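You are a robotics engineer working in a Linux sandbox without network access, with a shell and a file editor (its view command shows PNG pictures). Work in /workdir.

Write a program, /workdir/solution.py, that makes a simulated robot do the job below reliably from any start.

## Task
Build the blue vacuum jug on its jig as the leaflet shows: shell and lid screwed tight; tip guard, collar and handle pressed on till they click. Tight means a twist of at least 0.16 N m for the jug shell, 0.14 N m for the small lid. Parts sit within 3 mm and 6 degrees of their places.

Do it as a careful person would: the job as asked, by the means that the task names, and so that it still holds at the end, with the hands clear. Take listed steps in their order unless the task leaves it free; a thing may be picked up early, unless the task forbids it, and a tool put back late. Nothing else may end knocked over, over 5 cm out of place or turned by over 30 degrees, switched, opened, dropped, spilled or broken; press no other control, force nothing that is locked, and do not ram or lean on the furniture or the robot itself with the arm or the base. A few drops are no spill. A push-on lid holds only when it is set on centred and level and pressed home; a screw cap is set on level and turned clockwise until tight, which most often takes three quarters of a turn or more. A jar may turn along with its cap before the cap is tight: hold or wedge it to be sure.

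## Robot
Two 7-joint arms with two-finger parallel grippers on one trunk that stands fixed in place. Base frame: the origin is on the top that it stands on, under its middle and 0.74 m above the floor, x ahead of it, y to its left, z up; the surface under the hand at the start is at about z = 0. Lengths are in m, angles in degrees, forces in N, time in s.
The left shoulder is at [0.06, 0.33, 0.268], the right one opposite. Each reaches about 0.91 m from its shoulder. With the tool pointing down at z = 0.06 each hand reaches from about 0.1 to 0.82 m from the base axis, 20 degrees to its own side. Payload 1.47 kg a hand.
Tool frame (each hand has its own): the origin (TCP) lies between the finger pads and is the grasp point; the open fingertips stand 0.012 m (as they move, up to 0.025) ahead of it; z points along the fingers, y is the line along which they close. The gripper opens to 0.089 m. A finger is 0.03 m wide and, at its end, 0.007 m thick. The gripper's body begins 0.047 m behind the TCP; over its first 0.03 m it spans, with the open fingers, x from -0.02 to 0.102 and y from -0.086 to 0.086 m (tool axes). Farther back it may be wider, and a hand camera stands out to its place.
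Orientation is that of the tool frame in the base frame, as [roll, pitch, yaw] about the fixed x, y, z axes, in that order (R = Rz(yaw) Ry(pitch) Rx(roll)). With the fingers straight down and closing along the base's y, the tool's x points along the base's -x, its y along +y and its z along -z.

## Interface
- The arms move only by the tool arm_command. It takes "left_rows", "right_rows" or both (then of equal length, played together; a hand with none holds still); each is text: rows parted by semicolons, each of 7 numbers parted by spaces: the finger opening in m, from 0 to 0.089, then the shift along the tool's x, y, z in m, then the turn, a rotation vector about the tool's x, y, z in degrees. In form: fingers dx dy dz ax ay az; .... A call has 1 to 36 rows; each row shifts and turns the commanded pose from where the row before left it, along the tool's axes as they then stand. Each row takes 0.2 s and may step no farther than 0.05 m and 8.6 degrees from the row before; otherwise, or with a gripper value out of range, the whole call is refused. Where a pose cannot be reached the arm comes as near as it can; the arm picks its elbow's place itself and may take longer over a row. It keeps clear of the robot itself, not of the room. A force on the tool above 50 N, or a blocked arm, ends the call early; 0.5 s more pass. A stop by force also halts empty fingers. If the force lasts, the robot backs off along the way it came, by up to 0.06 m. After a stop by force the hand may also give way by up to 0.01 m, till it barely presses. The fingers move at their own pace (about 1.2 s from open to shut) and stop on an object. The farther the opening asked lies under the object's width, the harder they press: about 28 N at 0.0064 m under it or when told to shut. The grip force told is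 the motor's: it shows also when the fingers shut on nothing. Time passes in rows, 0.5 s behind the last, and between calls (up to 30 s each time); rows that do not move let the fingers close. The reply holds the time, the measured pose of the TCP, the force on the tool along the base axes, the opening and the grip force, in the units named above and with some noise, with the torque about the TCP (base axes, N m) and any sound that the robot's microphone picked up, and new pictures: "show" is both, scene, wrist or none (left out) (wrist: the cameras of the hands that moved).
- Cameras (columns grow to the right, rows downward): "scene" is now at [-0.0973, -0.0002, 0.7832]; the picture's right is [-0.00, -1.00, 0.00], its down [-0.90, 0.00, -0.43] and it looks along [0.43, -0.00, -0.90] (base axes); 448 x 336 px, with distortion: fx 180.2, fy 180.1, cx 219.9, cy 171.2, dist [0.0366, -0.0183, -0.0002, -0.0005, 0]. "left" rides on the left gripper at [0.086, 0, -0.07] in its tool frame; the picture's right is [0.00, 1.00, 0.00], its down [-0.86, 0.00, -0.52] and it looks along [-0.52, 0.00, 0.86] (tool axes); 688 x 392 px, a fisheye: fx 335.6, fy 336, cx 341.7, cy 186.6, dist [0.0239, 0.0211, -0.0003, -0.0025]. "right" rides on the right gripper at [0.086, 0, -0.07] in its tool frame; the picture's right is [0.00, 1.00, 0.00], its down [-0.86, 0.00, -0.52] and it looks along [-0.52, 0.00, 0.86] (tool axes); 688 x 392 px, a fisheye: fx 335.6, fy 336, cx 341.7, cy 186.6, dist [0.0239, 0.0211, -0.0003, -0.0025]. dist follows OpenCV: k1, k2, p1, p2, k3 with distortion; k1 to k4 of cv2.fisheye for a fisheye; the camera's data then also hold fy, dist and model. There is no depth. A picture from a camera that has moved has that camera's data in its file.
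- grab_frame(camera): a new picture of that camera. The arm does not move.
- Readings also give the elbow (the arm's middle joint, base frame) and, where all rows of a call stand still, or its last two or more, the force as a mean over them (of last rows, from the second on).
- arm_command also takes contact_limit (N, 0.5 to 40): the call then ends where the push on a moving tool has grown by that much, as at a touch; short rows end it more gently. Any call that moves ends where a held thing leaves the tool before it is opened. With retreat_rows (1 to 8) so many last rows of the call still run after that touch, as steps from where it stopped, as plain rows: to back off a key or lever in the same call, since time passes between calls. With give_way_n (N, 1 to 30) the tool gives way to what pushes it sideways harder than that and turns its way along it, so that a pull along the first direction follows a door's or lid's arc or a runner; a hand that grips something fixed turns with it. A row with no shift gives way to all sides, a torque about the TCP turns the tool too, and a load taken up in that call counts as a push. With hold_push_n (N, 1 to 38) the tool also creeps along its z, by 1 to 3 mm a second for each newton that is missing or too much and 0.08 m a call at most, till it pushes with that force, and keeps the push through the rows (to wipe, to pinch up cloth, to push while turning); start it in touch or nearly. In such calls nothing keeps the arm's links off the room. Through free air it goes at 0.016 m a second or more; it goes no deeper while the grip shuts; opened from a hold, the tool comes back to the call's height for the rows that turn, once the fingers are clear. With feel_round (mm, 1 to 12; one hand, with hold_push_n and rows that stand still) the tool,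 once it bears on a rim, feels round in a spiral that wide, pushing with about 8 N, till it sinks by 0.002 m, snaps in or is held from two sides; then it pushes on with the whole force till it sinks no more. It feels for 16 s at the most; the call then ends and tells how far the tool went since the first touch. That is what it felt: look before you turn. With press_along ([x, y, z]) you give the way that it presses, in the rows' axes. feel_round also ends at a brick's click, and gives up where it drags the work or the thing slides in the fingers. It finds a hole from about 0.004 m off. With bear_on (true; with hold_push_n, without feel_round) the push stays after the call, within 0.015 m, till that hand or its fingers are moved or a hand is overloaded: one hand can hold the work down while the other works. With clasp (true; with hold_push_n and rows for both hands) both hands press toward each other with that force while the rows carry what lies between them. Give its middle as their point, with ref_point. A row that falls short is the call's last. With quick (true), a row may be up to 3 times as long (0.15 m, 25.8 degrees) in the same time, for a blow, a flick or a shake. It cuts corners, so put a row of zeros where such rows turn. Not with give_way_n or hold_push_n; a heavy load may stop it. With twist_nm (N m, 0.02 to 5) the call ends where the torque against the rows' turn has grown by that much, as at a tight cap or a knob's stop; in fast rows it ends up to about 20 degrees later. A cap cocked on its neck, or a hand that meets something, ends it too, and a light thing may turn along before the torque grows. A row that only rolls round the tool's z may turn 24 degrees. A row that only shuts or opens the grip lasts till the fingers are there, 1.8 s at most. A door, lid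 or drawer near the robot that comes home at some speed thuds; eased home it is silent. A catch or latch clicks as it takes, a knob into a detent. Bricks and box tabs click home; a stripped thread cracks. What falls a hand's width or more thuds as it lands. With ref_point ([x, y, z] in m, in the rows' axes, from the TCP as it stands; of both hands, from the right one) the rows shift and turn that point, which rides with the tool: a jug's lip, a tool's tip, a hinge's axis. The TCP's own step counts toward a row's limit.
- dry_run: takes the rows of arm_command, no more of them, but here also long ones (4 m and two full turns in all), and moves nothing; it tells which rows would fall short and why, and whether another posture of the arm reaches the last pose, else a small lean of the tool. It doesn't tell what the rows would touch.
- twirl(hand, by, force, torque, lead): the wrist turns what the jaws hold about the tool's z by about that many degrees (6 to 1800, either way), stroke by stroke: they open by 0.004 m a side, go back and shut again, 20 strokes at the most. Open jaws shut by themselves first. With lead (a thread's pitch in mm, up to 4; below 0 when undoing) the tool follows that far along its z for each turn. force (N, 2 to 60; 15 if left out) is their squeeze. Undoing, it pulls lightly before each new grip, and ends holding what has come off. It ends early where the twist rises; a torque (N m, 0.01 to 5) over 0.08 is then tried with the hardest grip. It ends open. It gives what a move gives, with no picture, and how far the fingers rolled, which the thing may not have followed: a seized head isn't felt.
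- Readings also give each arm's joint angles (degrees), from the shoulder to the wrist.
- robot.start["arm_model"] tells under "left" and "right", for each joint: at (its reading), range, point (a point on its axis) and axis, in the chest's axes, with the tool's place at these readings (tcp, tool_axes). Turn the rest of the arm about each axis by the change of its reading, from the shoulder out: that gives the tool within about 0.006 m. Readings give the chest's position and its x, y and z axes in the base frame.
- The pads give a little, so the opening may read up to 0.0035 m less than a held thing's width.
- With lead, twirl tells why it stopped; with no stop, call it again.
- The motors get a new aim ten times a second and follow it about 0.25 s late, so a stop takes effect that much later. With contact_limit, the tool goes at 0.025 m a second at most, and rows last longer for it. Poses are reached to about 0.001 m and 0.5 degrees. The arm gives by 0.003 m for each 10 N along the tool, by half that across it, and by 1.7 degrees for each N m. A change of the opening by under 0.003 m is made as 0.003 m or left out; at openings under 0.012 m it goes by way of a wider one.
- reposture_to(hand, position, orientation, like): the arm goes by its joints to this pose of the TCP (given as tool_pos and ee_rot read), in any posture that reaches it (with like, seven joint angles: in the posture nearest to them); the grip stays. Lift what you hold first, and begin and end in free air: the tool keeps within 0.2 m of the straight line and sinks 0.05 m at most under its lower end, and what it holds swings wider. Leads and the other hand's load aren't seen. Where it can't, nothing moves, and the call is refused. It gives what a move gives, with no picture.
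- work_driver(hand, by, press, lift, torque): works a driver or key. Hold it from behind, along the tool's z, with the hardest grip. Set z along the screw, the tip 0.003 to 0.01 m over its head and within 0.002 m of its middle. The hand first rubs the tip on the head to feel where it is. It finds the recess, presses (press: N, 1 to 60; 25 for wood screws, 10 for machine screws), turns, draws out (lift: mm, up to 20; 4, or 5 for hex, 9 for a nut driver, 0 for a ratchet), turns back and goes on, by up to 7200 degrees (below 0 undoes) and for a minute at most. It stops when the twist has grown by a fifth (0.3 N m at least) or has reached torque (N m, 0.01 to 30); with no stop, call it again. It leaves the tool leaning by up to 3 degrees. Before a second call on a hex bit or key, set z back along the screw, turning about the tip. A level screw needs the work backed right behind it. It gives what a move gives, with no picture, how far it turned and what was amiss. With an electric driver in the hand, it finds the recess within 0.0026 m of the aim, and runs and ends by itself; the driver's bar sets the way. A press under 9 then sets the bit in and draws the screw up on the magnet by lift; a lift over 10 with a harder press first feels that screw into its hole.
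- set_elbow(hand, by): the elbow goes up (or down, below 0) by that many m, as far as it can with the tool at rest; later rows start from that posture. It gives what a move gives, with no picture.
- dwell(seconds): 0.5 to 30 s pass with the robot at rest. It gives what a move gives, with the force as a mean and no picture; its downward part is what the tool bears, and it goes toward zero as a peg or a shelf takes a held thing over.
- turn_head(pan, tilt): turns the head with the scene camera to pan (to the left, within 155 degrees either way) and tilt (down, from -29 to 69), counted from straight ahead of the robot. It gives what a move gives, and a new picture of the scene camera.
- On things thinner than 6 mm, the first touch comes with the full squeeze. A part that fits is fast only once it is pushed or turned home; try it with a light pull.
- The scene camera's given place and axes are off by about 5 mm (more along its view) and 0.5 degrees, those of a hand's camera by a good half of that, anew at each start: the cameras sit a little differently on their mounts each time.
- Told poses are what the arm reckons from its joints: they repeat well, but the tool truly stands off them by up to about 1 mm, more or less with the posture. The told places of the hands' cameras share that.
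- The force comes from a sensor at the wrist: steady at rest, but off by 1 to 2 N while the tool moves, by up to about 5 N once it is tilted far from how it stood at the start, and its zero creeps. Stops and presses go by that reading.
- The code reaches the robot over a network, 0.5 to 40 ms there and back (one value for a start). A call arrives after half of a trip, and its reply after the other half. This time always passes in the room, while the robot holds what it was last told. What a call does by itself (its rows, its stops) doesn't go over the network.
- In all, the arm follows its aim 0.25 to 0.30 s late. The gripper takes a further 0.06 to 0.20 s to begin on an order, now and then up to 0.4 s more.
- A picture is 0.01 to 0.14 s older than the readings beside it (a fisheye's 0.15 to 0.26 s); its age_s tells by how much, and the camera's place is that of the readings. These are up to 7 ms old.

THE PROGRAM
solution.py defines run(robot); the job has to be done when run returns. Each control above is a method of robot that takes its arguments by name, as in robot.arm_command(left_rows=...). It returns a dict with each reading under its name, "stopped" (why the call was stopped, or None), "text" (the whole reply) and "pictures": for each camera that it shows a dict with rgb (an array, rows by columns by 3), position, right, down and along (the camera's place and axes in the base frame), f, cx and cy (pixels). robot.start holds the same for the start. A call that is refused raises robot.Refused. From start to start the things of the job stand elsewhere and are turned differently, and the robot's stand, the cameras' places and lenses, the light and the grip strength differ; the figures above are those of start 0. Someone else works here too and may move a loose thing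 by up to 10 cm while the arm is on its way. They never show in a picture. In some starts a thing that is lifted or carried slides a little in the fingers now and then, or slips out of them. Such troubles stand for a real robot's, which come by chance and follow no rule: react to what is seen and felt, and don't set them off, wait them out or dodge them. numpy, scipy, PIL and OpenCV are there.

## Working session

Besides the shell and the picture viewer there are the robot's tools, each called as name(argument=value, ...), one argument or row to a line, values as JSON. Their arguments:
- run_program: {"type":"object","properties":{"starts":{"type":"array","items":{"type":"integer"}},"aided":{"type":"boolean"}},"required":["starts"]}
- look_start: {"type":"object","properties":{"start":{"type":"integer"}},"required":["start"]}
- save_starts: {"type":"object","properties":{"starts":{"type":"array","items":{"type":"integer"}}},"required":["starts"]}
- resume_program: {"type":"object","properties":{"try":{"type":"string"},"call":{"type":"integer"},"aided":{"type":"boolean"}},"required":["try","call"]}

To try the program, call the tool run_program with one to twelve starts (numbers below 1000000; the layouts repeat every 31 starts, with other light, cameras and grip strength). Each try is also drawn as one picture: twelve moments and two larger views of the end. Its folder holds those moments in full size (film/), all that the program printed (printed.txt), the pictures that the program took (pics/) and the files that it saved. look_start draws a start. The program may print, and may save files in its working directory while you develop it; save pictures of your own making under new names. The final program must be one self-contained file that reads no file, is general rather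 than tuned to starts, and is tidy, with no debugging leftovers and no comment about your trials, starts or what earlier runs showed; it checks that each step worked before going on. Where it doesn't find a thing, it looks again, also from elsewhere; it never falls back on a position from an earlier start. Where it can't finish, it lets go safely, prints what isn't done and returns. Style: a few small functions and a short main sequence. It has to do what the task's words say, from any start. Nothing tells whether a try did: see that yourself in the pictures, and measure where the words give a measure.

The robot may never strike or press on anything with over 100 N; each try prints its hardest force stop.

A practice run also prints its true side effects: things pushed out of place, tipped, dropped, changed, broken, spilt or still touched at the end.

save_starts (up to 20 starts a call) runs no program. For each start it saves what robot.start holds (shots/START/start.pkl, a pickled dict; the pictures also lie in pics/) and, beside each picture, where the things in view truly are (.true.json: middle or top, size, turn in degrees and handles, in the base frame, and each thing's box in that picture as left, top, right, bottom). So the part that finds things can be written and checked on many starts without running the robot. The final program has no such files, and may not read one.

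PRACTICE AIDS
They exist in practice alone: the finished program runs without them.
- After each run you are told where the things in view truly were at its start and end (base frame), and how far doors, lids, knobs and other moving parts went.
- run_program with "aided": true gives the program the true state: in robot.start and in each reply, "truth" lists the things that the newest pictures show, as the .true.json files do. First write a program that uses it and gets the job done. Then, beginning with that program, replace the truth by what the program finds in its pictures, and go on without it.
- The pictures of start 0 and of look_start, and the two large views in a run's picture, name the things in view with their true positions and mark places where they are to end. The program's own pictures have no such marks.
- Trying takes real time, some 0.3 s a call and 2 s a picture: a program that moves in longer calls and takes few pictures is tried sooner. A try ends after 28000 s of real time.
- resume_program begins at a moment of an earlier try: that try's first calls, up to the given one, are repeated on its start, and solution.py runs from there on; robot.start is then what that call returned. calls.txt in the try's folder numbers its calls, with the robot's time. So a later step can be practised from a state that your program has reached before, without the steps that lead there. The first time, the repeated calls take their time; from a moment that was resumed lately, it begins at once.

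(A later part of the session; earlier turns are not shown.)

```bash
cd /workdir && cat src/5_cell.py src/6_steps.py
```

```text
# ---------------------------------------------------------------- the work cell

SEARCH_ORDER = [LEAFLET, JIG, SHELL, GASKET, RING, STRAINER, LID, COLLAR, CAP, CUSHION, GUARD, STAND, LINER, CUP]
OVERVIEWS = [(0.30, 0.10), (0.30, -0.10), (0.30, 0.38), (0.30, -0.34), (0.47, 0.36), (0.17, 0.12), (0.47, -0.34),
             (0.36, 0.50), (0.17, -0.14), (0.42, 0.0), (0.55, 0.44), (0.55, -0.44), (0.20, 0.48), (0.20, -0.48)]
HEAD_POLE = cylinder(Pose([-0.01, 0, 0]), 0.06, 0, 0.9)
HALF_BENCH = 0.63


class Cell:
    """The robot with its latest readings, and where the things on its bench are known to be."""

    def __init__(self, robot):
        self.robot, self.readings = robot, dict(robot.start)
        self.arms = [Arm(self, "left"), Arm(self, "right")]
        self.where, self.last = {}, {}
        self.missing = set(SEARCH_ORDER)
        self.built, self.in_work = [], None
        self.heard = ""

    def call(self, name, **arguments):
        reply = getattr(self.robot, name)(**arguments)
        self.readings.update(reply)
        self.heard += "".join(line for line in reply["text"].splitlines() if line.startswith("heard"))
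        return reply

    def pick_out(self, thing):
        """The thing is no longer known to be where it was."""
        if thing in self.where:
            self.last[thing] = self.where.pop(thing)
        return self.last.get(thing)

    def other(self, arm):
        return self.arms[arm is self.arms[0]]

    def solids(self, skip=(), where=None):
        """What an arm has to keep clear of. While things are missing, that is all the space they could fill."""
        solids = [thing.solid(pose) for thing, pose in (where or self.where).items() if thing not in skip]
        edge = HALF_BENCH + (self.where[JIG].p[1] if JIG in self.where else -0.1)
        solids += [HEAD_POLE, lambda points: edge - points[..., 1]]
        if self.missing:
            height = (LEAFLET if LEAFLET in self.missing else SHELL).shape.height + 0.01
            solids.append(lambda points: points[..., 2] - height)
        return solids

    def blinds(self, but):
        return [thing.solid(pose) for thing, pose in self.where.items() if thing is not but]

    def park(self, arm):
        rests = [Pose([x, y * arm.outward, 0.36], tool_down(0)) for x, y in ((0.33, 0.36), (0.38, 0.30))]
        if not any(norm(arm.pose.p - rest.p) < 0.01 or arm.go([[rest]]) for rest in rests):
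            raise Trouble(f"the {arm.side} arm finds no way to its rest")

    def overview(self, spot, views):
        """Add a picture from above that spot to the views, if a hand gets there."""
        arm = self.arms[bool(spot[1] < 0)]
        self.park(self.other(arm))
        for lean in (-31, -15, -45):
            tools = [tool_down(yaw, lean) for yaw in (0, 180)]
            if arm.go([[Pose([*spot, 0] - R @ CAMERA.apply(0.45 * UP), R)] for R in tools]):
                views.append(arm.look())
                for thing in self.where:
                    self.mark(thing, views[-1:])
                return

    def search(self, things, least=2):
        """Look from above one spot after another, the nearest to their last places first, till the things are found."""
        things = [STAND if thing is HANDLE else thing for thing in things]
        for thing in things + [HANDLE] * (STAND in things):
            self.pick_out(thing)
        self.missing |= set(things)
        last, views = self.last.get(things[0]), []
        for spot in sorted(OVERVIEWS, key=lambda spot: norm(last.p[:2] - spot) if len(things) == 1 else 0):
            self.overview(spot, views)
            if len(views) >= least and self.identify(things, views):
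                break
        for arm in self.arms:
            self.park(arm)
        if self.missing & set(things):
            raise Trouble("not found: " + ", ".join(thing.name for thing in things if thing in self.missing))

    def mark(self, thing, views):
        for view in views:
            if thing is LEAFLET:
                view.blinds.append(thing.solid(self.where[thing]))
            elif thing is not CUP:
                view.claim(thing.shape, self.where[thing])

    def identify(self, things, views):
        """Enter those of the missing things that the views show; tells whether that was all of them."""
        for thing in [thing for thing in SEARCH_ORDER if thing in things and thing in self.missing]:
            hints = [Pose(self.where[LINER].p * [1, 1, 0])] if thing is CUP and LINER in self.where else []
            pose = find(thing, views, hints)
            if pose and min(norm((thing.middle(pose) - view.pose.p)[:2]) for view in views) > 0.2:
                self.overview(thing.middle(pose)[:2], views)
                pose = find(thing, views, hints)
            if pose:
                self.where[thing] = pose
                self.missing.remove(thing)
                self.mark(thing, views)
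            if pose and thing is STAND:
                self.where[HANDLE] = pose.shifted(-3.8 * MM * pose.R[:, 0])
        return self.missing.isdisjoint(things)

    def study_jig(self, arm, stations):
        """Pictures of the jig from the stations, each given as a heading and a height of the tool."""
        self.park(self.other(arm))
        jig, views = self.where[JIG], []
        for yaw, height in stations:
            yaw += heading(jig.p - arm.shoulder)
            for up in (0, 0.03, 0.08):
                if arm.go([[Pose(jig.p + (height + up) * UP, tool_down(yaw + d))] for d in (0, -20, 20)]):
                    views.append(arm.look(self.blinds(JIG)))
                    break
        return views

    def get_ready(self):
        """Find all things, and find out how each hand's camera sits on its mount."""
        for arm in self.arms:
            arm.rise(0.38 - arm.pose.p[2])
        self.search([LEAFLET, JIG])
        views = {arm: self.study_jig(arm, [(-45, 0.2), (135, 0.2)]) for arm in self.arms}
        for arm in self.arms:
            arm.mount, self.where[JIG] = calibrate(views[arm], self.where[JIG])
        self.search([thing for thing in SEARCH_ORDER if thing is not JIG], least=4)
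        for arm in self.arms:
            views[arm] += self.study_jig(arm, [(90, 0.075), (-90, 0.075)])
            arm.mount, self.where[JIG] = calibrate(views[arm], self.where[JIG])
        self.park(self.arms[1])


# ---------------------------------------------------------------- the leaflet's steps

TIGHT = 0.32


@dataclass(eq=False)
class Hold:
    """A way to grip a part, in its own frame: the fingertips go down to `tips`, where it is `width` wide."""
    tips: float
    width: float
    squeeze: float = 0.007
    along: float = 0.0
    aside: float = 0.0
    yaws: tuple = range(0, 360, 20)
    leans: tuple = (0, 20, -20, 35, -35, -50)

    @property
    def opening(self):
        return min(OPEN, self.width + 0.013)

    def tool(self, yaw, lean, aside=0.0):
        """The tool's pose on the part. A leaning pad holds it near its lowest corner."""
        R = tool_down(yaw, lean)
        corner = 0.015 * np.sign(lean) * R[:, 0]
        beyond = (corner + 0.012 * R[:, 2]) * [1, 1, 0] * (0.6 if abs(lean) < 40 else 1)
        place = [self.along, 0, self.tips] + aside * R[:, 1] + beyond
        return Pose(place - corner - finger_reach(self.width) * R[:, 2], R)

    def loads(self, part, leans):
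        hand = hand_balls(self.width)[PADS:]
        tools = [self.tool(*way) for way in itertools.product(self.yaws, leans, {self.aside, -self.aside})]
        return [Load(part, self, tool.inverse()) for tool in tools
                if (part.shape.distance(tool.apply(hand[:, :3])) > hand[:, 3]).all()]


def lower(arm, pose, depth):
    """Lower the load gently, to `depth` under that pose at most; returns how far above the pose it came to bear."""
    height = math.inf
    while 0.003 < arm.load_pose.p[2] - pose.p[2] < height - 0.001 or height == math.inf:
        height = arm.load_pose.p[2] - pose.p[2]
        arm.rise(-height - depth, step=0.003, contact_limit=4)
    arm.check_grip()
    return arm.load_pose.p[2] - pose.p[2]


def lower_in(arm, pose, depth):
    """Lower the load to that pose; where it bears too high, lift it and try again a little aside."""
    above, heights = arm.aimed, []
    for aside in sorted(square(0.002, MM), key=norm)[:21]:
        if heights:
            arm.rise(above.p[2] - arm.aimed.p[2])
            arm.move(above.shifted(aside))
        heights.append(lower(arm, pose, depth))
        if heights[-1] < max(0.0045, max(heights) - 0.005):
            return heights[-1]
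    raise Trouble(f"it stays {min(heights) / MM:.0f} mm too high")


def set_on(arm, step, seat):
    lower_in(arm, seat.shifted((step.touch - step.home) * UP), step.touch - step.home + MM)


def stir_on(arm, step, seat):
    """A ring swings between the pads where it catches, so it is led down over the rim in small circles."""
    lower(arm, seat.shifted((step.touch - step.home) * UP), 0)
    centre, rounds = arm.aimed, np.tile(circle(1.5 * MM, 0, 6), (6, 1))[:35]
    arm.follow([centre.shifted(aside - 0.2 * MM * k * UP) for k, aside in enumerate([*rounds, np.zeros(3)])])
    lower(arm, seat, MM)


def drop_onto_hexagon(arm, step, seat):
    """Turn the cap under a light push till its socket takes the jig's hexagon."""
    for _ in range(2):
        if arm.load_pose.p[2] > step.home + 2.5 * MM:
            arm.twist(seat.p, 66, rate=3, hold_push_n=5, twist_nm=0.12)
            arm.ease()
    if arm.load_pose.p[2] > step.home + 2.5 * MM:
        raise Trouble("it does not drop onto the hexagon")


def clicks(arm, sink):
    """Push harder and harder till there is a click, or till the hand has sunk that far without one."""
    try:
        arm.press(43, lambda sunk: "snap" in arm.cell.heard or sunk > sink)
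    except Trouble:
        if "snap" not in arm.cell.heard:  # the jolt of a click may trip the force stop
            raise
    return "snap" in arm.cell.heard


def touch_top(arm, step, seat):
    """Let go of the part and set the fingertips on its top."""
    opening, along = step.pushed_by
    top = Pose(seat.apply([along, 0, step.part.shape.height + finger_reach(opening)]), tool_down(arm.pose.yaw))
    arm.release()
    arm.rise(top.p[2] + 0.016 - arm.pose.p[2], step=0.006)
    arm.fingers(opening)
    arm.settle(top.shifted(0.014 * UP))
    arm.rise(-0.015, step=0.004, contact_limit=4)
    return top


def press_top(arm, step, seat):
    touch_top(arm, step, seat)
    if not clicks(arm, 0.005):
        raise Trouble("it does not click")


def press(arm, step, seat):
    """Push the part home in the grip. Where it slides in the fingers instead, push on its top."""
    if not clicks(arm, 0.003):
        press_top(arm, step, seat)


def tamp(arm, step, seat):
    """A soft ring slides in the light grip where it drags, so it is pushed down from above."""
    touch_top(arm, step, seat)
    arm.press(10, lambda sunk: sunk > 0.012)


def screw(arm, step, seat):
    """Turn it clockwise by half turns till it is tight, then ease the jug back to the middle of the jig's play."""
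    for _ in range(7):
        slack = arm.reading("moment")[2]
        stiff = arm.twist(seat.p, np.clip(110 - arm.wound, 12, 180), hold_push_n=5, twist_nm=0.1)
        while stiff and abs(arm.reading("moment")[2] - slack) < TIGHT and arm.wound < 150:
            arm.twist(seat.p, 2, hold_push_n=5)
        if abs(arm.reading("moment")[2] - slack) >= TIGHT:
            if arm.load_pose.p[2] > step.home + 2 * MM:
                raise Trouble("it is stiff before it is down")
            arm.wait(5, hold_push_n=1)
            arm.move(arm.aimed.spun(7, seat.p).shifted(1.5 * MM * UP))
            return
        arm.ease()
        regrip(arm, step, seat)
    raise Trouble("it does not get tight")


def regrip(arm, step, seat):
    """Let go, turn the hand back by half a turn above the part, and grip it again."""
    pose = Pose([*seat.p[:2], arm.load_pose.p[2]], turn("z", arm.load_pose.yaw))
    load = Load(step.part, step.hold, step.hold.tool(arm.pose.yaw + 180 - pose.yaw, 0).inverse())
    arm.release()
    arm.rise(0.024)
    arm.twist(arm.aimed.p, -180, rate=15)
    arm.settle(pose @ load.pose.inverse())
    arm.grasp(load, pose)


@dataclass(eq=False)
class Step:
    """How a part goes on. Its underside is clear of the jug above `clear`, first bears on it at `touch` and ends at
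    `home`. It is lined up with `base`, held with one of the `leans` and brought home by the `actions`. `spare` is
    a second hold, good only for moving it about the bench. `pushed_by` is the opening of the fingers that push on its
    top, and where along it they do."""
    part: Thing
    hold: Hold
    clear: float
    touch: float
    home: float
    base: Thing
    actions: tuple = (set_on,)
    leans: tuple = (0,)
    beside: float = 0.0
    headings: tuple = range(0, 360, 30)
    spare: Hold = None
    pushed_by: tuple = (0.0, 0.0)

    def seats(self, jig):
        return [jig @ Pose([0, self.beside, self.home], turn("z", yaw)) for yaw in self.headings]


BESIDE_LUGS = (-40, -20, 0, 20, 40, 140, 160, 180, 200, 220)
NECK_LEANS = (0, 20, -20, 45, -45, 70, -70, 90, -90)
STEPS = [
    Step(CAP, Hold(0.0125, 0.0796), 0.018, 0.017, 0.012, JIG, (set_on, drop_onto_hexagon)),
    Step(GUARD, Hold(0.004, 0.0148), 0.032, 0.023, 0.0225, CAP, (set_on, press)),
    Step(CUSHION, Hold(0.003, 0.0348, squeeze=0.0018), 0.034, 0.0345, 0.022, CAP, (stir_on, tamp),
         pushed_by=(0.019, 0)),
    Step(LINER, Hold(0.122, 0.038, leans=NECK_LEANS), 0.034, 0.026, 0.026, CAP, leans=NECK_LEANS,
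         spare=Hold(0.040, 0.0696, leans=(90, -90, 75, -75))),
    Step(GASKET, Hold(0.005, 0.008, squeeze=0.005, aside=0.0175, leans=(20, -20, 35, -35)), 0.162, 0.154, 0.1535,
         LINER, leans=(20, -20)),
    Step(SHELL, Hold(0.124, 0.0508, leans=NECK_LEANS), 0.165, 0.029, 0.024, JIG, (set_on, screw),
         spare=Hold(0.082, 0.083, leans=(90, -90))),
    Step(RING, Hold(0, 0.0608), 0.165, 0.163, 0.144, SHELL, (stir_on,)),
    Step(COLLAR, Hold(0.018, 0.058, yaws=BESIDE_LUGS), 0.165, 0.150, 0.149, SHELL, (set_on, press), headings=[-90],
         pushed_by=(0.046, 0)),
    Step(HANDLE, Hold(0.1055, 0.0149, along=0.010, yaws=(0, 180), leans=(0,)), 0.081, 0.068, 0.068, COLLAR,
         (set_on, press_top), beside=0.0572, headings=[-90], pushed_by=(0, 0.017)),
    Step(STRAINER, Hold(0.037, 0.041), 0.185, 0.1465, 0.129, COLLAR),
    Step(LID, Hold(0.017, 0.059, yaws=BESIDE_LUGS), 0.185, 0.1763, 0.1723, COLLAR, (set_on, screw), headings=[-90]),
]
STEP_OF = {step.part: step for step in STEPS}


# ---------------------------------------------------------------- planning

def taking(tool):
    return [tool.backed(0.06), tool, tool.shifted(0.06 * UP)]


def seating(cell, step, load):
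    """Ways to bring the load onto the jug: from above, to the first touch, and on through a first turn."""
    ways = []
    for seat in step.seats(cell.where[JIG]):
        above, down = (seat.shifted((z - step.home) * UP) @ load.pose.inverse() for z in (step.clear + 0.04, step.touch))
        ways.append([above, down] + [down.spun(-a, seat.p) for a in (25, 50, 75) if step.part in (CAP, SHELL, LID)])
    return ways


def putting(spots, load):
    """Ways to set the load down on one of the spots, turned any way."""
    return [taking(spot.spun(yaw, load.part.middle(spot)) @ load.pose.inverse())[::-1]
            for spot in spots for yaw in range(0, 360, 360 if load.part is HANDLE else 30)]


def plans(cell, loads, onward, skip=(), where=None, count=5):
    """(arm, load, posture) for the best ways to take a part such that one of the ways `onward(load)` is open."""
    part, hold = loads[0].part, loads[0].hold
    tools = [(where or cell.where)[part] @ load.pose.inverse() for load in loads]
    loads, ways = [load for load, tool in zip(loads, tools) if tool.tilt > 115], [taking(t) for t in tools if t.tilt > 115]
    near = cell.solids([part, STAND] if part is HANDLE else [part], where)
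    picks = [(cost, arm, index, q) for arm in cell.arms if ways for cost, index, q in arm.options(ways, near, hold.opening)]
    found, tried = [], set()
    for cost, arm, index, q in sorted(picks, key=lambda pick: pick[0]):
        if (arm, index) in tried or len(found) == count or len(tried) == 40:
            continue
        tried.add((arm, index))
        rest = arm.options(onward(loads[index]), cell.solids([part, *skip], where), hold.opening, loads[index])
        if rest and arm.route(q, cell.solids((), where)):
            found.append((cost + rest[0][0] - loads[index].pose.tilt / 30, arm, loads[index], q))
    return [plan[1:] for plan in sorted(found, key=lambda plan: plan[0])]


def seat_plans(cell, step, count=5, lying_at=None):
    """Plans to take the part straight to the jug, for when all steps before it are done."""
    before = {earlier.part: earlier.seats(cell.where[JIG])[0] for earlier in STEPS[:STEPS.index(step)]}
    where = {**cell.where, **before, step.part: lying_at or cell.where[step.part]}
    return plans(cell, step.hold.loads(step.part, step.leans), lambda load: seating(cell, step, load), [JIG, *before],
                 where, count)


def free_places(cell, part):
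    """Places on the bench, first those where the hand has the most room."""
    places = bench_grid([(0.16, 0.5), (-0.5, 0.55)], 0, 0.02).reshape(-1, 3)
    solids = cell.solids([part]) + [cylinder(cell.where[JIG], 0.09, 0, 0.2)]
    solids += [cylinder(Pose(arm.shoulder), 0.11, -0.3, 0) for arm in cell.arms]
    room = np.min([solid(places) for solid in solids], 0)
    scores = np.minimum(room, 0.14) - 0.08 * norm(places - cell.where[JIG].p)
    scores[room < part.shape.radius + 0.02] = -1
    while scores.max() > -1:
        place = places[scores.argmax()]
        scores[norm(places - place) < 0.10] = -1
        yield place


def goals(cell, step, upright):
    """Poses in which to set a part down, upright or lying. The liner stands safely in its cup alone."""
    part = step.part
    if upright and part is LINER:
        return [cell.where[CUP].shifted(4.5 * MM * UP)]
    if part is HANDLE:
        return [cell.last[HANDLE]] if HANDLE in cell.last else []
    rest = Pose() if upright else part.tumbled[0][0]
    spots = (Pose(place - part.middle(rest) * [1, 1, 0]) @ rest for place in free_places(cell, part))
    return list(itertools.islice((spot for spot in spots if not upright or seat_plans(cell, step, 1, spot)), 5))


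def restage_plans(cell, step):
    """Plans to move a part to a better place, upright if that can be done, else lying, and the poses to aim for."""
    lies = cell.where[step.part].tilt > 45
    for hold, upright in [(step.hold, True), (step.hold, False), (step.spare, False)][:3 if lies else 1]:
        spots = goals(cell, step, upright)
        found = spots and hold and plans(cell, hold.loads(step.part, hold.leans), lambda load: putting(spots, load),
                                         [CUP] * (upright and step.part is LINER))
        if found:
            return found, spots
    return [], []
```

```bash
cd /workdir && cat src/7_work.py; cat dev/harness.py dev/wrapper.py dev/res.sh dev/lg.sh dev/lc.sh
```

```text
# ---------------------------------------------------------------- handling

def close_look(cell, arm, part, reach, spins=None):
    """Bring the part's pose up to date from a picture, if it is in sight; tells whether it may still be there."""
    view = arm.look(cell.blinds(part))
    if math.isnan(view.agreement(part.shape, cell.where[part])):
        return True
    pose = view.locate(part, cell.where[part], reach, spins)
    if part is LINER and pose.tilt < 45:
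        pose = view.fit(part.shape, pose, np.array([MM, MM, 2 * MM, 1, 1, 0]))
    if not view.agreement(part.shape, pose) > 0.8 * part.least(pose):
        return False
    on_bench = part is not LINER and abs(pose.p[2]) < 0.003
    cell.where[part] = Pose(pose.p * [1, 1, 0], pose.R) if on_bench else pose
    return True


def take(cell, choices):
    """Go to a part by the first of the plans that works, and lift it. Returns the arm, or None if the part has moved."""
    for arm, load, q in choices:
        arm.fingers(load.hold.opening)
        if arm.travel(q, cell.solids()):
            break
        cell.park(arm)
    else:
        return None
    part, grip, cell.in_work = load.part, load.pose.inverse(), load.part
    planned = cell.where[part] @ grip
    if not close_look(cell, arm, part, 0.010, NEARLY if part is HANDLE else None):
        cell.search([part])
        return None
    tool = cell.where[part] @ grip
    if norm(tool.p - planned.p) > 0.012 or (planned.inverse() @ tool).angle > 12:
        cell.park(arm)
        return None
    arm.move(tool.backed(0.055))
    if arm.move(tool.backed(0.003), step=0.01, contact_limit=8):
        raise Trouble("the fingers met something beside it")
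    arm.settle(tool)
    if not close_look(cell, arm, part, 0.003, [0]):
        raise Trouble("it is not between the fingers")
    arm.settle(cell.where[part] @ grip)
    arm.grasp(load, cell.pick_out(part))
    arm.load.sighting = Sighting(arm.look(cell.blinds(part)), part.shape, arm.load_pose)
    arm.rise(0.016, step=0.004)
    arm.rise(0.044, step=0.011)
    arm.check_grip()
    return arm


def refit_load(arm, view):
    """See how far the part has slid down or swung between the pads since it was taken; tells whether it is seen."""
    edges, tool = arm.load.sighting, arm.pose
    pads = tool.backed(0.006 - finger_reach(arm.width))
    swung = [pads @ Pose(R=turn("y", angle)) @ pads.inverse() @ arm.load_pose for angle in range(-24, 25)]
    drops = np.array([drop * MM / 2 * down for drop in range(-4, 25) for down in (tool.R[:, 2], -UP)])
    play = np.array([0.3 * MM, 0.3 * MM, MM, 0.1, 0.1, 0.1])
    poses = [arm.load_pose, view.fit(edges, arm.load_pose, play, pads),
             view.fit(edges, view.slide(edges, swung, drops), play + [0, 0, 0, 0, 1, 0], pads)]
    shares = np.nan_to_num([view.agreement(edges, pose, 0.1) for pose in poses])
    if max(shares) > 0.35:
        arm.load.pose = tool.inverse() @ poses[np.argmax(shares > max(shares) - 0.12)]
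    return max(shares) > 0.35


def aim(arm, pose):
    """The tool's pose that brings the part in the hand to that pose."""
    return pose @ arm.load.pose.inverse()


def let_go(arm):
    if arm.load:
        arm.release()
    arm.withdraw()


def put_down(cell, arm, spots):
    part = arm.load.part
    way = arm.go(putting(spots, arm.load), {LINER: [CUP], HANDLE: [STAND]}.get(part, []))
    if not way:
        raise Trouble("there is no way to a free place")
    spot = way[1] @ arm.load.pose
    true = refit_load(arm, arm.look()) and (spot.inverse() @ arm.load_pose).angle < 8
    arm.settle(aim(arm, Pose(spot.p + 0.04 * UP, (spot if true else arm.load_pose).R)), arm.load.pose.p)
    arm.rise(-0.025, step=0.01, contact_limit=6)
    height = (lower_in if part is HANDLE and true else lower)(arm, spot, 0.003 if true else 0.02)
    let_go(arm)
    cell.where[part] = spot
    if not true or height > 0.005:
        raise Trouble("it was set down askew")
    cell.in_work = None


def restage(cell, step):
    """Move a part to a better place on the bench; tells whether there was a way to."""
    choices, spots = restage_plans(cell, step)
    arm = choices and take(cell, choices)
    if arm:
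        print(f"moving the {step.part.name} to a free place")
        put_down(cell, arm, spots)
        cell.park(arm)
    return bool(choices)


def line_up(cell, arm, step, seat):
    """The seat, corrected by where a picture shows the part that it is on."""
    view = arm.look()
    if not refit_load(arm, view) or (Pose(R=seat.R.T) @ arm.load_pose).angle > 10:
        raise Trouble("it does not sit in the fingers as it did")
    view.blinds += [step.part.solid(arm.load_pose), *cell.blinds(step.base)]
    known = cell.where[step.base]
    seen = view.fit(step.base.shape, view.locate(step.base, known, 0.003, [0]),
                    np.array([MM, MM, 0, 0, 0, 0]))
    if not view.agreement(step.base.shape, seen, 0.15) > 0.8 * step.base.plain:
        seen = known
    top = step.base.shape.height * UP
    return Pose([*(seen.apply(top) + step.beside * cell.where[JIG].R[:, 1])[:2], seat.p[2]], seat.R)


def put_on(cell, arm, step):
    way = arm.go(seating(cell, step, arm.load), [JIG, *cell.built])
    if not way:
        raise Trouble("there is no way to the jig")
    seat = (way[1] @ arm.load.pose).shifted((step.home - step.touch) * UP)
    arm.check_grip()
    for height in [step.clear + 0.015] + [step.touch + 0.012] * (step.part is SHELL):
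        if arm.move(aim(arm, seat.shifted((height - step.home) * UP)), step=0.01, contact_limit=6):
            raise Trouble("it meets something on its way down")
        seat = line_up(cell, arm, step, seat)
        arm.settle(aim(arm, seat.shifted((height - step.home - 0.008) * UP)), arm.load.pose.p)
    cell.heard = ""
    for action in step.actions:
        action(arm, step, seat)
    let_go(arm)
    cell.where[step.part] = seat
    return seat


def inspect(cell, arm, step, seat):
    """Check by a picture that the part sits where it should."""
    part, view = step.part, arm.look(cell.blinds(step.part))
    keyed = len(part.headings) > 1
    pose = view.locate(part, seat, 0.003, part.headings if part is LID else NEARLY if keyed else [0])
    pose = view.fit(part.shape, pose, np.array([MM, MM, MM, 1, 1, 2 * keyed]))
    share = view.agreement(part.shape, pose, 0.15)
    if not share > 0.8 * part.plain:
        raise Trouble("it is not seen in its place")
    cell.where[part] = Pose([*pose.p[:2], seat.p[2]], pose.R) if part is LINER else seat
    off = seat.inverse() @ pose
    if norm(part.middle(pose) - part.middle(seat)) > 0.003 or off.tilt > 5 or abs(off.yaw) > 6:
        raise Trouble(f"it sits {norm(part.middle(pose) - part.middle(seat)) / MM:.1f} mm and {off.angle:.0f} degrees off")


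def make_room(cell, step):
    """Move the parts that would be out of reach at their turn, while they can still be reached."""
    for later in STEPS[STEPS.index(step) + 1:]:
        for _ in range(3):
            if seat_plans(cell, later, 1) or not restage(cell, later):
                break


def fetch(cell, step):
    for _ in range(6):
        choices = seat_plans(cell, step)
        arm = choices and take(cell, choices)
        if arm:
            return arm
        if not choices and not restage(cell, step):
            raise Trouble("no arm can reach it")
    raise Trouble("it does not stay where it is")


def clear_hand(cell, arm):
    """Get a hand empty and out of the way after a trouble."""
    if arm.holds():
        step = STEP_OF[arm.load.part]
        arm.rise(max(0.03, step.clear + 0.02 - arm.load_pose.p[2]), step=0.01, contact_limit=10)
        put_down(cell, arm, goals(cell, step, upright=True))
    elif arm.load:
        cell.last[arm.load.part] = arm.load_pose
    if arm.load or arm.room(arm.joints[None], cell.solids())[0] < 0.02:
        let_go(arm)
    cell.park(arm)


def tidy_up(cell):
    """Clear both hands, and find the parts whose places are in doubt."""
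    for arm in sorted(cell.arms, key=lambda arm: not arm.load):
        clear_hand(cell, arm)
    cell.pick_out(cell.in_work)
    for step in STEPS:
        if step.part not in cell.where:
            cell.search([step.part])


def install(cell, step):
    for _ in range(6):
        try:
            tidy_up(cell)
            make_room(cell, step)
            arm = fetch(cell, step)
            inspect(cell, arm, step, put_on(cell, arm, step))
            cell.built.append(step.part)
            cell.in_work = None
            return
        except Trouble as trouble:
            print(f"{(cell.in_work or step.part).name}: {trouble}")
    raise Trouble(f"the {step.part.name} does not go on")


def stand_down(cell):
    """Leave both hands empty and clear of the work."""
    for arm in sorted(cell.arms, key=lambda arm: not arm.load):
        try:
            clear_hand(cell, arm)
        except Trouble as trouble:
            print(f"the {arm.side} hand is not clear: {trouble}")


def run(robot):
    cell = Cell(robot)
    try:
        cell.get_ready()
        for step in STEPS:
            install(cell, step)
    except Trouble as trouble:
        print(f"giving up: {trouble}")
    stand_down(cell)
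    left = [step.part.name for step in STEPS if step.part not in cell.built]
    print("not done: " + ", ".join(left) if left else "the jug is built")
"""dev wrapper: logs calls, keeps pictures and states"""
import sys,os,pickle,time,traceback,functools
sys.path.insert(0,'/workdir/dev')
import jug
from jug import *
np.set_printoptions(precision=4,suppress=True,linewidth=200)
HAND=['left']; T0=time.time(); N=[0]; PICS=[]; TRUTH={}
NM={CAP:'small base cap',GUARD:'tip guard',CUSHION:'rubber cushion',LINER:'glass liner',GASKET:'neck gasket',SHELL:'jug shell',RING:'trim ring',COLLAR:'spout collar',STRAINER:'short strainer',LID:'small lid',HANDLE:'jug handle'}
ALL={t.name:t for t in [*SEARCH_ORDER,HANDLE]}
def log(*a): print(f'{N[0]:3d} {time.time()-T0:4.0f}s',*a,file=open('log.txt','a'))
TROUBLES=[]
def _print(*a):
    log('PRINT',*a); print(*a)
    if 'moving' not in a[0] and 'giving' not in a[0] and ':' in a[0]: TROUBLES.append(a[0])
    if 'not found' in a[0] or TROUBLES.count(a[0])>=3 or len(TROUBLES)>8: raise SystemError('dev abort')
jug.print=_print
def fmt(p): return 'None' if p is None else f'{(p.p*1000).round(1)} t{p.tilt:.1f} y{p.yaw:.1f}'
def vs(th,p):
    t=TRUTH.get(NM.get(th))
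    if t is None or p is None: return ''
    c=np.array(t['centre']); m=th.middle(p)
    if th is HANDLE: m=p.apply([0,0,0.0645])
    return f"| err {((m-c)*1000).round(1)} truth t{t['tilt']} y{t['yaw']}"
_call=Cell.call
def call(s,name,**kw):
    try: r=_call(s,name,**kw)
    except s.robot.Refused as e: log('   REFUSED',name,kw.get('position'),np.round(kw.get('like',0)),e); raise
    N[0]+=1
    h=HAND[0]=kw.get('hand') or ('left' if 'left_rows' in kw else 'right' if 'right_rows' in kw else HAND[0])
    extra=[l for l in r['text'].split('\n') if not l.startswith(('t:','left','right','chest','head','stops so'))]
    rows=kw.get(h+'_rows','')
    log('   .',name[:3],h[0],rows.count(';')+1,{k:v for k,v in kw.items() if not k.endswith('rows') and k not in('like','position','orientation','hand')} or '',r.get('t'),r.get(h+'_tool_pos'),r.get(h+'_ee_rot'),'q7',r[h+'_joint angles'][6],'F',r.get(h+'_force'),'M',r.get(h+'_moment'),'w',r.get(h+'_grip_width'),r.get(h+'_gripper_force'),extra or '')
    if r.get('pictures'):
        TRUTH.clear(); TRUTH.update({t['name']:t for t in r.get('truth') or []})
        p=dict(r['pictures'][h]); p['rgb']=cv2.imencode('.png',p['rgb'])[1]; a=s.arms[h=='right']
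        os.makedirs('looks',exist_ok=True)
        pickle.dump(dict(pic=p,truth=dict(TRUTH),side=h,width=a.width,tool=a.pose,mount=a.mount,where={k.name:v for k,v in s.where.items()},load=a.load and (a.load.part.name,a.load.pose,a.load.sighting),by=sys._getframe(4).f_code.co_name),open(f'looks/{N[0]:04d}.pkl','wb'))
    return r
Cell.call=call
SHARES=[]
_ag=View.agreement
def ag(s,*a,**k):
    r=_ag(s,*a,**k); SHARES.append(round(float(r),2)); return r
View.agreement=ag
def wrap_(owner,name,after):
    f=getattr(owner,name)
    @functools.wraps(f)
    def g(*a,**k):
        SHARES.clear(); t=time.time()
        try: r=f(*a,**k)
        except Trouble as e: log(name,'TROUBLE',e,SHARES[-4:]); raise
        log(name,after(r,*a,**k)); return r
    setattr(owner,name,g)
wrap_(jug,'find',lambda r,th,v,h=():f'{th.name} n={len(v)} {fmt(r)} {[(round(float(d[0]),2),round(float(d[1]),2)) for d in jug.DEBUG]}' if hasattr(jug,'DEBUG') else f'{th.name} n={len(v)} {fmt(r)}')
wrap_(jug,'calibrate',lambda r,v,j:f'n={len(v)} {fmt(r[0])} jig {fmt(r[1])} {SHARES[-4:]}')
wrap_(jug,'close_look',lambda r,c,a,p,*x:f'{p.name} {r} {SHARES} {fmt(c.where.get(p))} {vs(p,c.where.get(p))}')
_rl=jug.refit_load
def rl(arm,view):
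    b=arm.load.pose; SHARES.clear()
    try: return _rl(arm,view)
    finally:
        pt=arm.load.part; log('refit',pt.name,SHARES,'moved',((pt.middle(arm.load.pose)-pt.middle(b))*1000).round(1),Rotation.from_matrix(arm.load.pose.R@b.R.T).as_rotvec(degrees=True).round(1),vs(pt,arm.load_pose))
jug.refit_load=rl
wrap_(jug,'line_up',lambda r,c,a,s,seat:f'{SHARES[-1:]} {fmt(r)} shift {((r.p-seat.p)*1000).round(1)}')
wrap_(jug,'lower',lambda r,a,*x,**k:f'{r*1000:.1f}')
_fit=View.fit; LAST=[None]
def fit(s,*a,**k): LAST[0]=_fit(s,*a,**k); return LAST[0]
View.fit=fit
wrap_(jug,'inspect',lambda r,c,a,s,seat:f'{s.part.name} {SHARES} {fmt(seat.inverse()@LAST[0])} {vs(s.part,LAST[0])}')
wrap_(jug,'restage',lambda r,c,s:f'{s.part.name} {r} {fmt(c.where.get(s.part))}')
_take=jug.take
def take(c,ch):
    a,l,q=ch[0]; log('take',l.part.name,a.side,'lean',round(180-l.pose.tilt),q.round()); return _take(c,ch)
jug.take=take
def state(c): return dict(where={k.name:v for k,v in c.where.items()},built=[t.name for t in c.built],mounts=[a.mount for a in c.arms],n=N[0],model=c.robot.start['arm_model'],chest=c.robot.start['chest position'])
_install=jug.install
def install(c,step):
    log('=== STEP',step.part.name); pickle.dump(state(c),open(f'state_{N[0]}.pkl','wb'))
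    return _install(c,step)
jug.install=install
class RB:
    def __init__(s,robot,S): s._r=robot; s.start={**robot.start,'arm_model':S['model'],'chest position':S['chest']}
    def __getattr__(s,n): return getattr(s._r,n)
def resume(robot,path):
    S=pickle.load(open(path,'rb')); N[0]=S['n']
    def ready(c):
        c.where={ALL[k]:v for k,v in S['where'].items()}; c.built=[ALL[k] for k in S['built']]; c.missing=set()
        for a,m in zip(c.arms,S['mounts']): a.mount=m; a.opening=a.width
    Cell.get_ready=ready; inst=jug.install
    jug.install=lambda c,s: None if s.part in c.built else inst(c,s)
    go(RB(robot,S))
def go(robot):
    try: jug.run(robot)
    except Exception as e: log(traceback.format_exc()); print('EXC',repr(e)[:200])
    log('END')
import sys; sys.path.insert(0,'/workdir/dev')
import harness
def run(robot): harness.go(robot)
#!/bin/sh
# usage: res.sh run call -> writes solution.py that resumes from this state
cat > /workdir/solution.py <<F
import sys; sys.path.insert(0,'/workdir/dev')
import harness
def run(robot): harness.resume(robot,'/workdir/runs/$1/state_$2.pkl')
F
#!/bin/sh
# usage: lg.sh run [from-step-pattern]  -> non-call lines of the log
f=$(ls -d /workdir/runs/$1*|head -1)/log.txt
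grep -v "^ *[0-9]* *[0-9]*s  *\. " $f | grep -v "s find \|^    \|^  File\|calibrate" | cut -c1-${2:-200}
#!/bin/sh
# usage: lc.sh run from to  -> compact log between call numbers
f=$(ls -d /workdir/runs/$1*|head -1)/log.txt
awk -v a=$2 -v b=$3 '$1+0>=a && $1+0<=b && $2 ~ /s$/' $f | sed -E "s/ +[0-9]+s +\. / /; s/'//g; s/contact_limit/cl/; s/hold_push_n/hp/; s/give_way_n/gw/; s/\{show: wrist\}/LOOK/; s/, /,/g; s/stopped in row [0-9]+ \([a-z]+ hand\): //; s/the force on the tool changed.*/TOUCH/; s/; the commanded.*//; s/q7 /q/; s/ +/ /g" | cut -c1-${4:-190}
```

```bash
cd /workdir; cat solution.py; ls runs | tail -20
```

```text
import sys; sys.path.insert(0,'/workdir/dev')
import harness
def run(robot): harness.go(robot)
043_start106
044_start101
044_start106
045_start101
046_start101
047_start101
048_start101
049_start101
050_start101
051_start101
052_start107
052_start108
052_start109
052_start110
053_start109
054_start109
055_start111
055_start112
055_start113
055_start115
```

run_program(
  starts=[111,113,116,118],
  aided=true,
)

```text
start 111: the program ran to its end; ended at 1139 s after 694 calls; force stops 0; side effects: none; picture: runs/056_start111/film.png
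truly, at the start (base frame, m): small base cap middle [0.086, 0.114, 0.01], turned -66.0 degrees; rubber cushion middle [0.416, 0.105, 0.006], turned -23.0 degrees; glass liner middle [0.405, 0.38, 0.072], turned -90.0 degrees; neck gasket middle [0.324, 0.45, 0.006], turned -154.0 degrees; trim ring middle [0.408, -0.242, 0.002], turned -106.0 degrees; short strainer middle [0.354, 0.109, 0.021], turned -173.0 degrees; tip guard middle [0.199, 0.191, 0.006], turned 65.0 degrees; jug shell middle [0.399, 0.247, 0.043], turned -2.0 degrees; spout collar middle [0.324, -0.05, 0.018], turned -115.0 degrees; jug handle middle [0.415, -0.151, 0.064], turned 90.0 degrees; small lid middle [0.268, -0.27, 0.016], turned 128.0 degrees; leaflet middle [0.569, 0.12, 0.133], turned -90.0 degrees
truly, at the end (base frame, m): small base cap middle [0.28, 0.11, 0.022], turned -31.0 degrees; glass liner middle [0.279, 0.109, 0.094], turned -149.0 degrees; neck gasket middle [0.28, 0.109, 0.159], turned 145.0 degrees; trim ring middle [0.28, 0.11, 0.146], turned -103.0 degrees; jug shell middle [0.28, 0.11, 0.092], turned -80.0 degrees; spout collar middle [0.28, 0.11, 0.167], turned -90.0 degrees; jug handle middle [0.279, 0.166, 0.132], turned -90.0 degrees; small lid middle [0.484, -0.486, 0.016], turned 120.0 degrees; leaflet middle [0.569, 0.12, 0.133], turned -90.0 degrees
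moving the shell to a free place
moving the strainer to a free place
moving the lid to a free place
moving the base cap to a free place
trim ring: the right hand did not get there (stopped (right hand): the held thing left the tool; the commanded pose is now the measured one)
handle: it does not click
handle: it is not between the fingers
handle: it is not between the fingers
handle: it is not between the fingers
EXC SystemError('dev abort')

start 113: the program ran to its end; ended at 1686 s after 959 calls; force stops 1, the hardest at 50 N; side effects: none; picture: runs/056_start113/film.png
truly, at the start (base frame, m): small base cap middle [0.419, 0.516, 0.01], turned 102.0 degrees; rubber cushion middle [0.285, 0.578, 0.006], turned 25.0 degrees; glass liner middle [0.314, 0.457, 0.068], turned -5.0 degrees; neck gasket middle [0.222, 0.343, 0.006], turned 35.0 degrees; trim ring middle [0.297, -0.217, 0.002], turned -27.0 degrees; short strainer middle [0.408, 0.122, 0.021], turned -108.0 degrees; tip guard middle [0.225, 0.225, 0.006], turned 103.0 degrees; jug shell middle [0.381, 0.294, 0.042], turned 66.0 degrees; spout collar middle [0.406, 0.021, 0.018], turned 128.0 degrees; jug handle middle [0.415, -0.151, 0.064], turned 90.0 degrees; small lid middle [0.43, -0.271, 0.016], turned 55.0 degrees; leaflet middle [0.584, 0.11, 0.133], turned -90.0 degrees
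truly, at the end (base frame, m): small base cap middle [0.281, 0.11, 0.022], turned 30.0 degrees; glass liner middle [0.281, 0.109, 0.094], turned -65.0 degrees; neck gasket middle [0.281, 0.11, 0.159], turned 6.0 degrees; trim ring middle [0.281, 0.11, 0.146], turned 3.0 degrees; short strainer middle [0.408, 0.122, 0.021], turned -108.0 degrees; jug shell middle [0.281, 0.11, 0.092], turned -132.0 degrees; spout collar middle [0.281, 0.111, 0.167], turned -90.0 degrees; jug handle middle [0.281, 0.166, 0.132], turned -90.0 degrees; small lid middle [0.43, -0.271, 0.016], turned 55.0 degrees; leaflet middle [0.584, 0.11, 0.133], turned -90.0 degrees
moving the shell to a free place
handle: it does not click
handle: it is not between the fingers
handle: it does not stay where it is
handle: it is not between the fingers
handle: it does not stay where it is
handle: it does not stay where it is
EXC SystemError('dev abort')

start 116: the program ran to its end; ended at 171 s after 97 calls; force stops 0; side effects: none; picture: runs/056_start116/film.png
truly, at the start (base frame, m): small base cap middle [0.205, 0.259, 0.01], turned -157.0 degrees; rubber cushion middle [0.399, 0.476, 0.006], turned -155.0 degrees; glass liner middle [0.405, 0.38, 0.072], turned -90.0 degrees; neck gasket middle [0.4, 0.212, 0.006], turned 100.0 degrees; trim ring middle [0.214, -0.008, 0.002], turned 166.0 degrees; short strainer middle [0.142, -0.093, 0.021], turned 91.0 degrees; tip guard middle [0.338, 0.263, 0.006], turned 40.0 degrees; jug shell middle [0.439, 0.069, 0.042], turned 37.0 degrees; spout collar middle [0.349, -0.287, 0.018], turned 152.0 degrees; jug handle middle [0.415, -0.151, 0.064], turned 90.0 degrees; small lid middle [0.175, -0.233, 0.016], turned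 -56.0 degrees; leaflet middle [0.584, 0.11, 0.133], turned -90.0 degrees
truly, at the end (base frame, m): small base cap middle [0.205, 0.259, 0.01], turned -157.0 degrees; rubber cushion middle [0.399, 0.476, 0.006], turned -155.0 degrees; glass liner middle [0.405, 0.38, 0.072], turned -90.0 degrees; neck gasket middle [0.4, 0.212, 0.006], turned 100.0 degrees; trim ring middle [0.214, -0.008, 0.002], turned 166.0 degrees; short strainer middle [0.142, -0.093, 0.021], turned 91.0 degrees; tip guard middle [0.338, 0.263, 0.006], turned 40.0 degrees; jug shell middle [0.439, 0.069, 0.042], turned 37.0 degrees; spout collar middle [0.349, -0.287, 0.018], turned 152.0 degrees; jug handle middle [0.415, -0.151, 0.064], turned 90.0 degrees; small lid middle [0.175, -0.233, 0.016], turned -56.0 degrees; leaflet middle [0.584, 0.11, 0.133], turned -90.0 degrees
giving up: not found: leaflet
EXC SystemError('dev abort')

start 118: the program ran to its end; ended at 1392 s after 802 calls; force stops 1, the hardest at 50 N; side effects: none; picture: runs/056_start118/film.png
truly, at the start (base frame, m): small base cap middle [0.14, 0.008, 0.01], turned 47.0 degrees; rubber cushion middle [0.33, 0.249, 0.006], turned 158.0 degrees; glass liner middle [0.141, 0.165, 0.068], turned -117.0 degrees; neck gasket middle [0.526, 0.219, 0.006], turned 48.0 degrees; trim ring middle [0.14, -0.15, 0.002], turned -24.0 degrees; short strainer middle [0.185, -0.371, 0.021], turned -133.0 degrees; tip guard middle [0.409, -0.033, 0.006], turned -110.0 degrees; jug shell middle [0.308, 0.055, 0.043], turned -139.0 degrees; spout collar middle [0.34, -0.214, 0.018], turned 24.0 degrees; jug handle middle [0.415, -0.351, 0.064], turned 90.0 degrees; small lid middle [0.415, -0.484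, 0.016], turned -143.0 degrees; leaflet middle [0.584, -0.09, 0.133], turned -90.0 degrees
truly, at the end (base frame, m): small base cap middle [0.28, -0.09, 0.022], turned 29.0 degrees; glass liner middle [0.281, -0.091, 0.094], turned -87.0 degrees; neck gasket middle [0.281, -0.091, 0.159], turned -9.0 degrees; trim ring middle [0.28, -0.091, 0.146], turned -24.0 degrees; short strainer middle [0.24, -0.499, 0.021], turned -162.0 degrees; jug shell middle [0.28, -0.09, 0.092], turned 77.0 degrees; spout collar middle [0.28, -0.09, 0.167], turned -89.0 degrees; jug handle middle [0.279, -0.034, 0.132], turned -89.0 degrees; small lid middle [0.415, -0.484, 0.016], turned -143.0 degrees
moving the shell to a free place
moving the strainer to a free place
handle: it does not click
handle: it does not stay where it is
handle: it is not between the fingers
handle: it does not stay where it is
handle: it does not stay where it is
EXC SystemError('dev abort')
```

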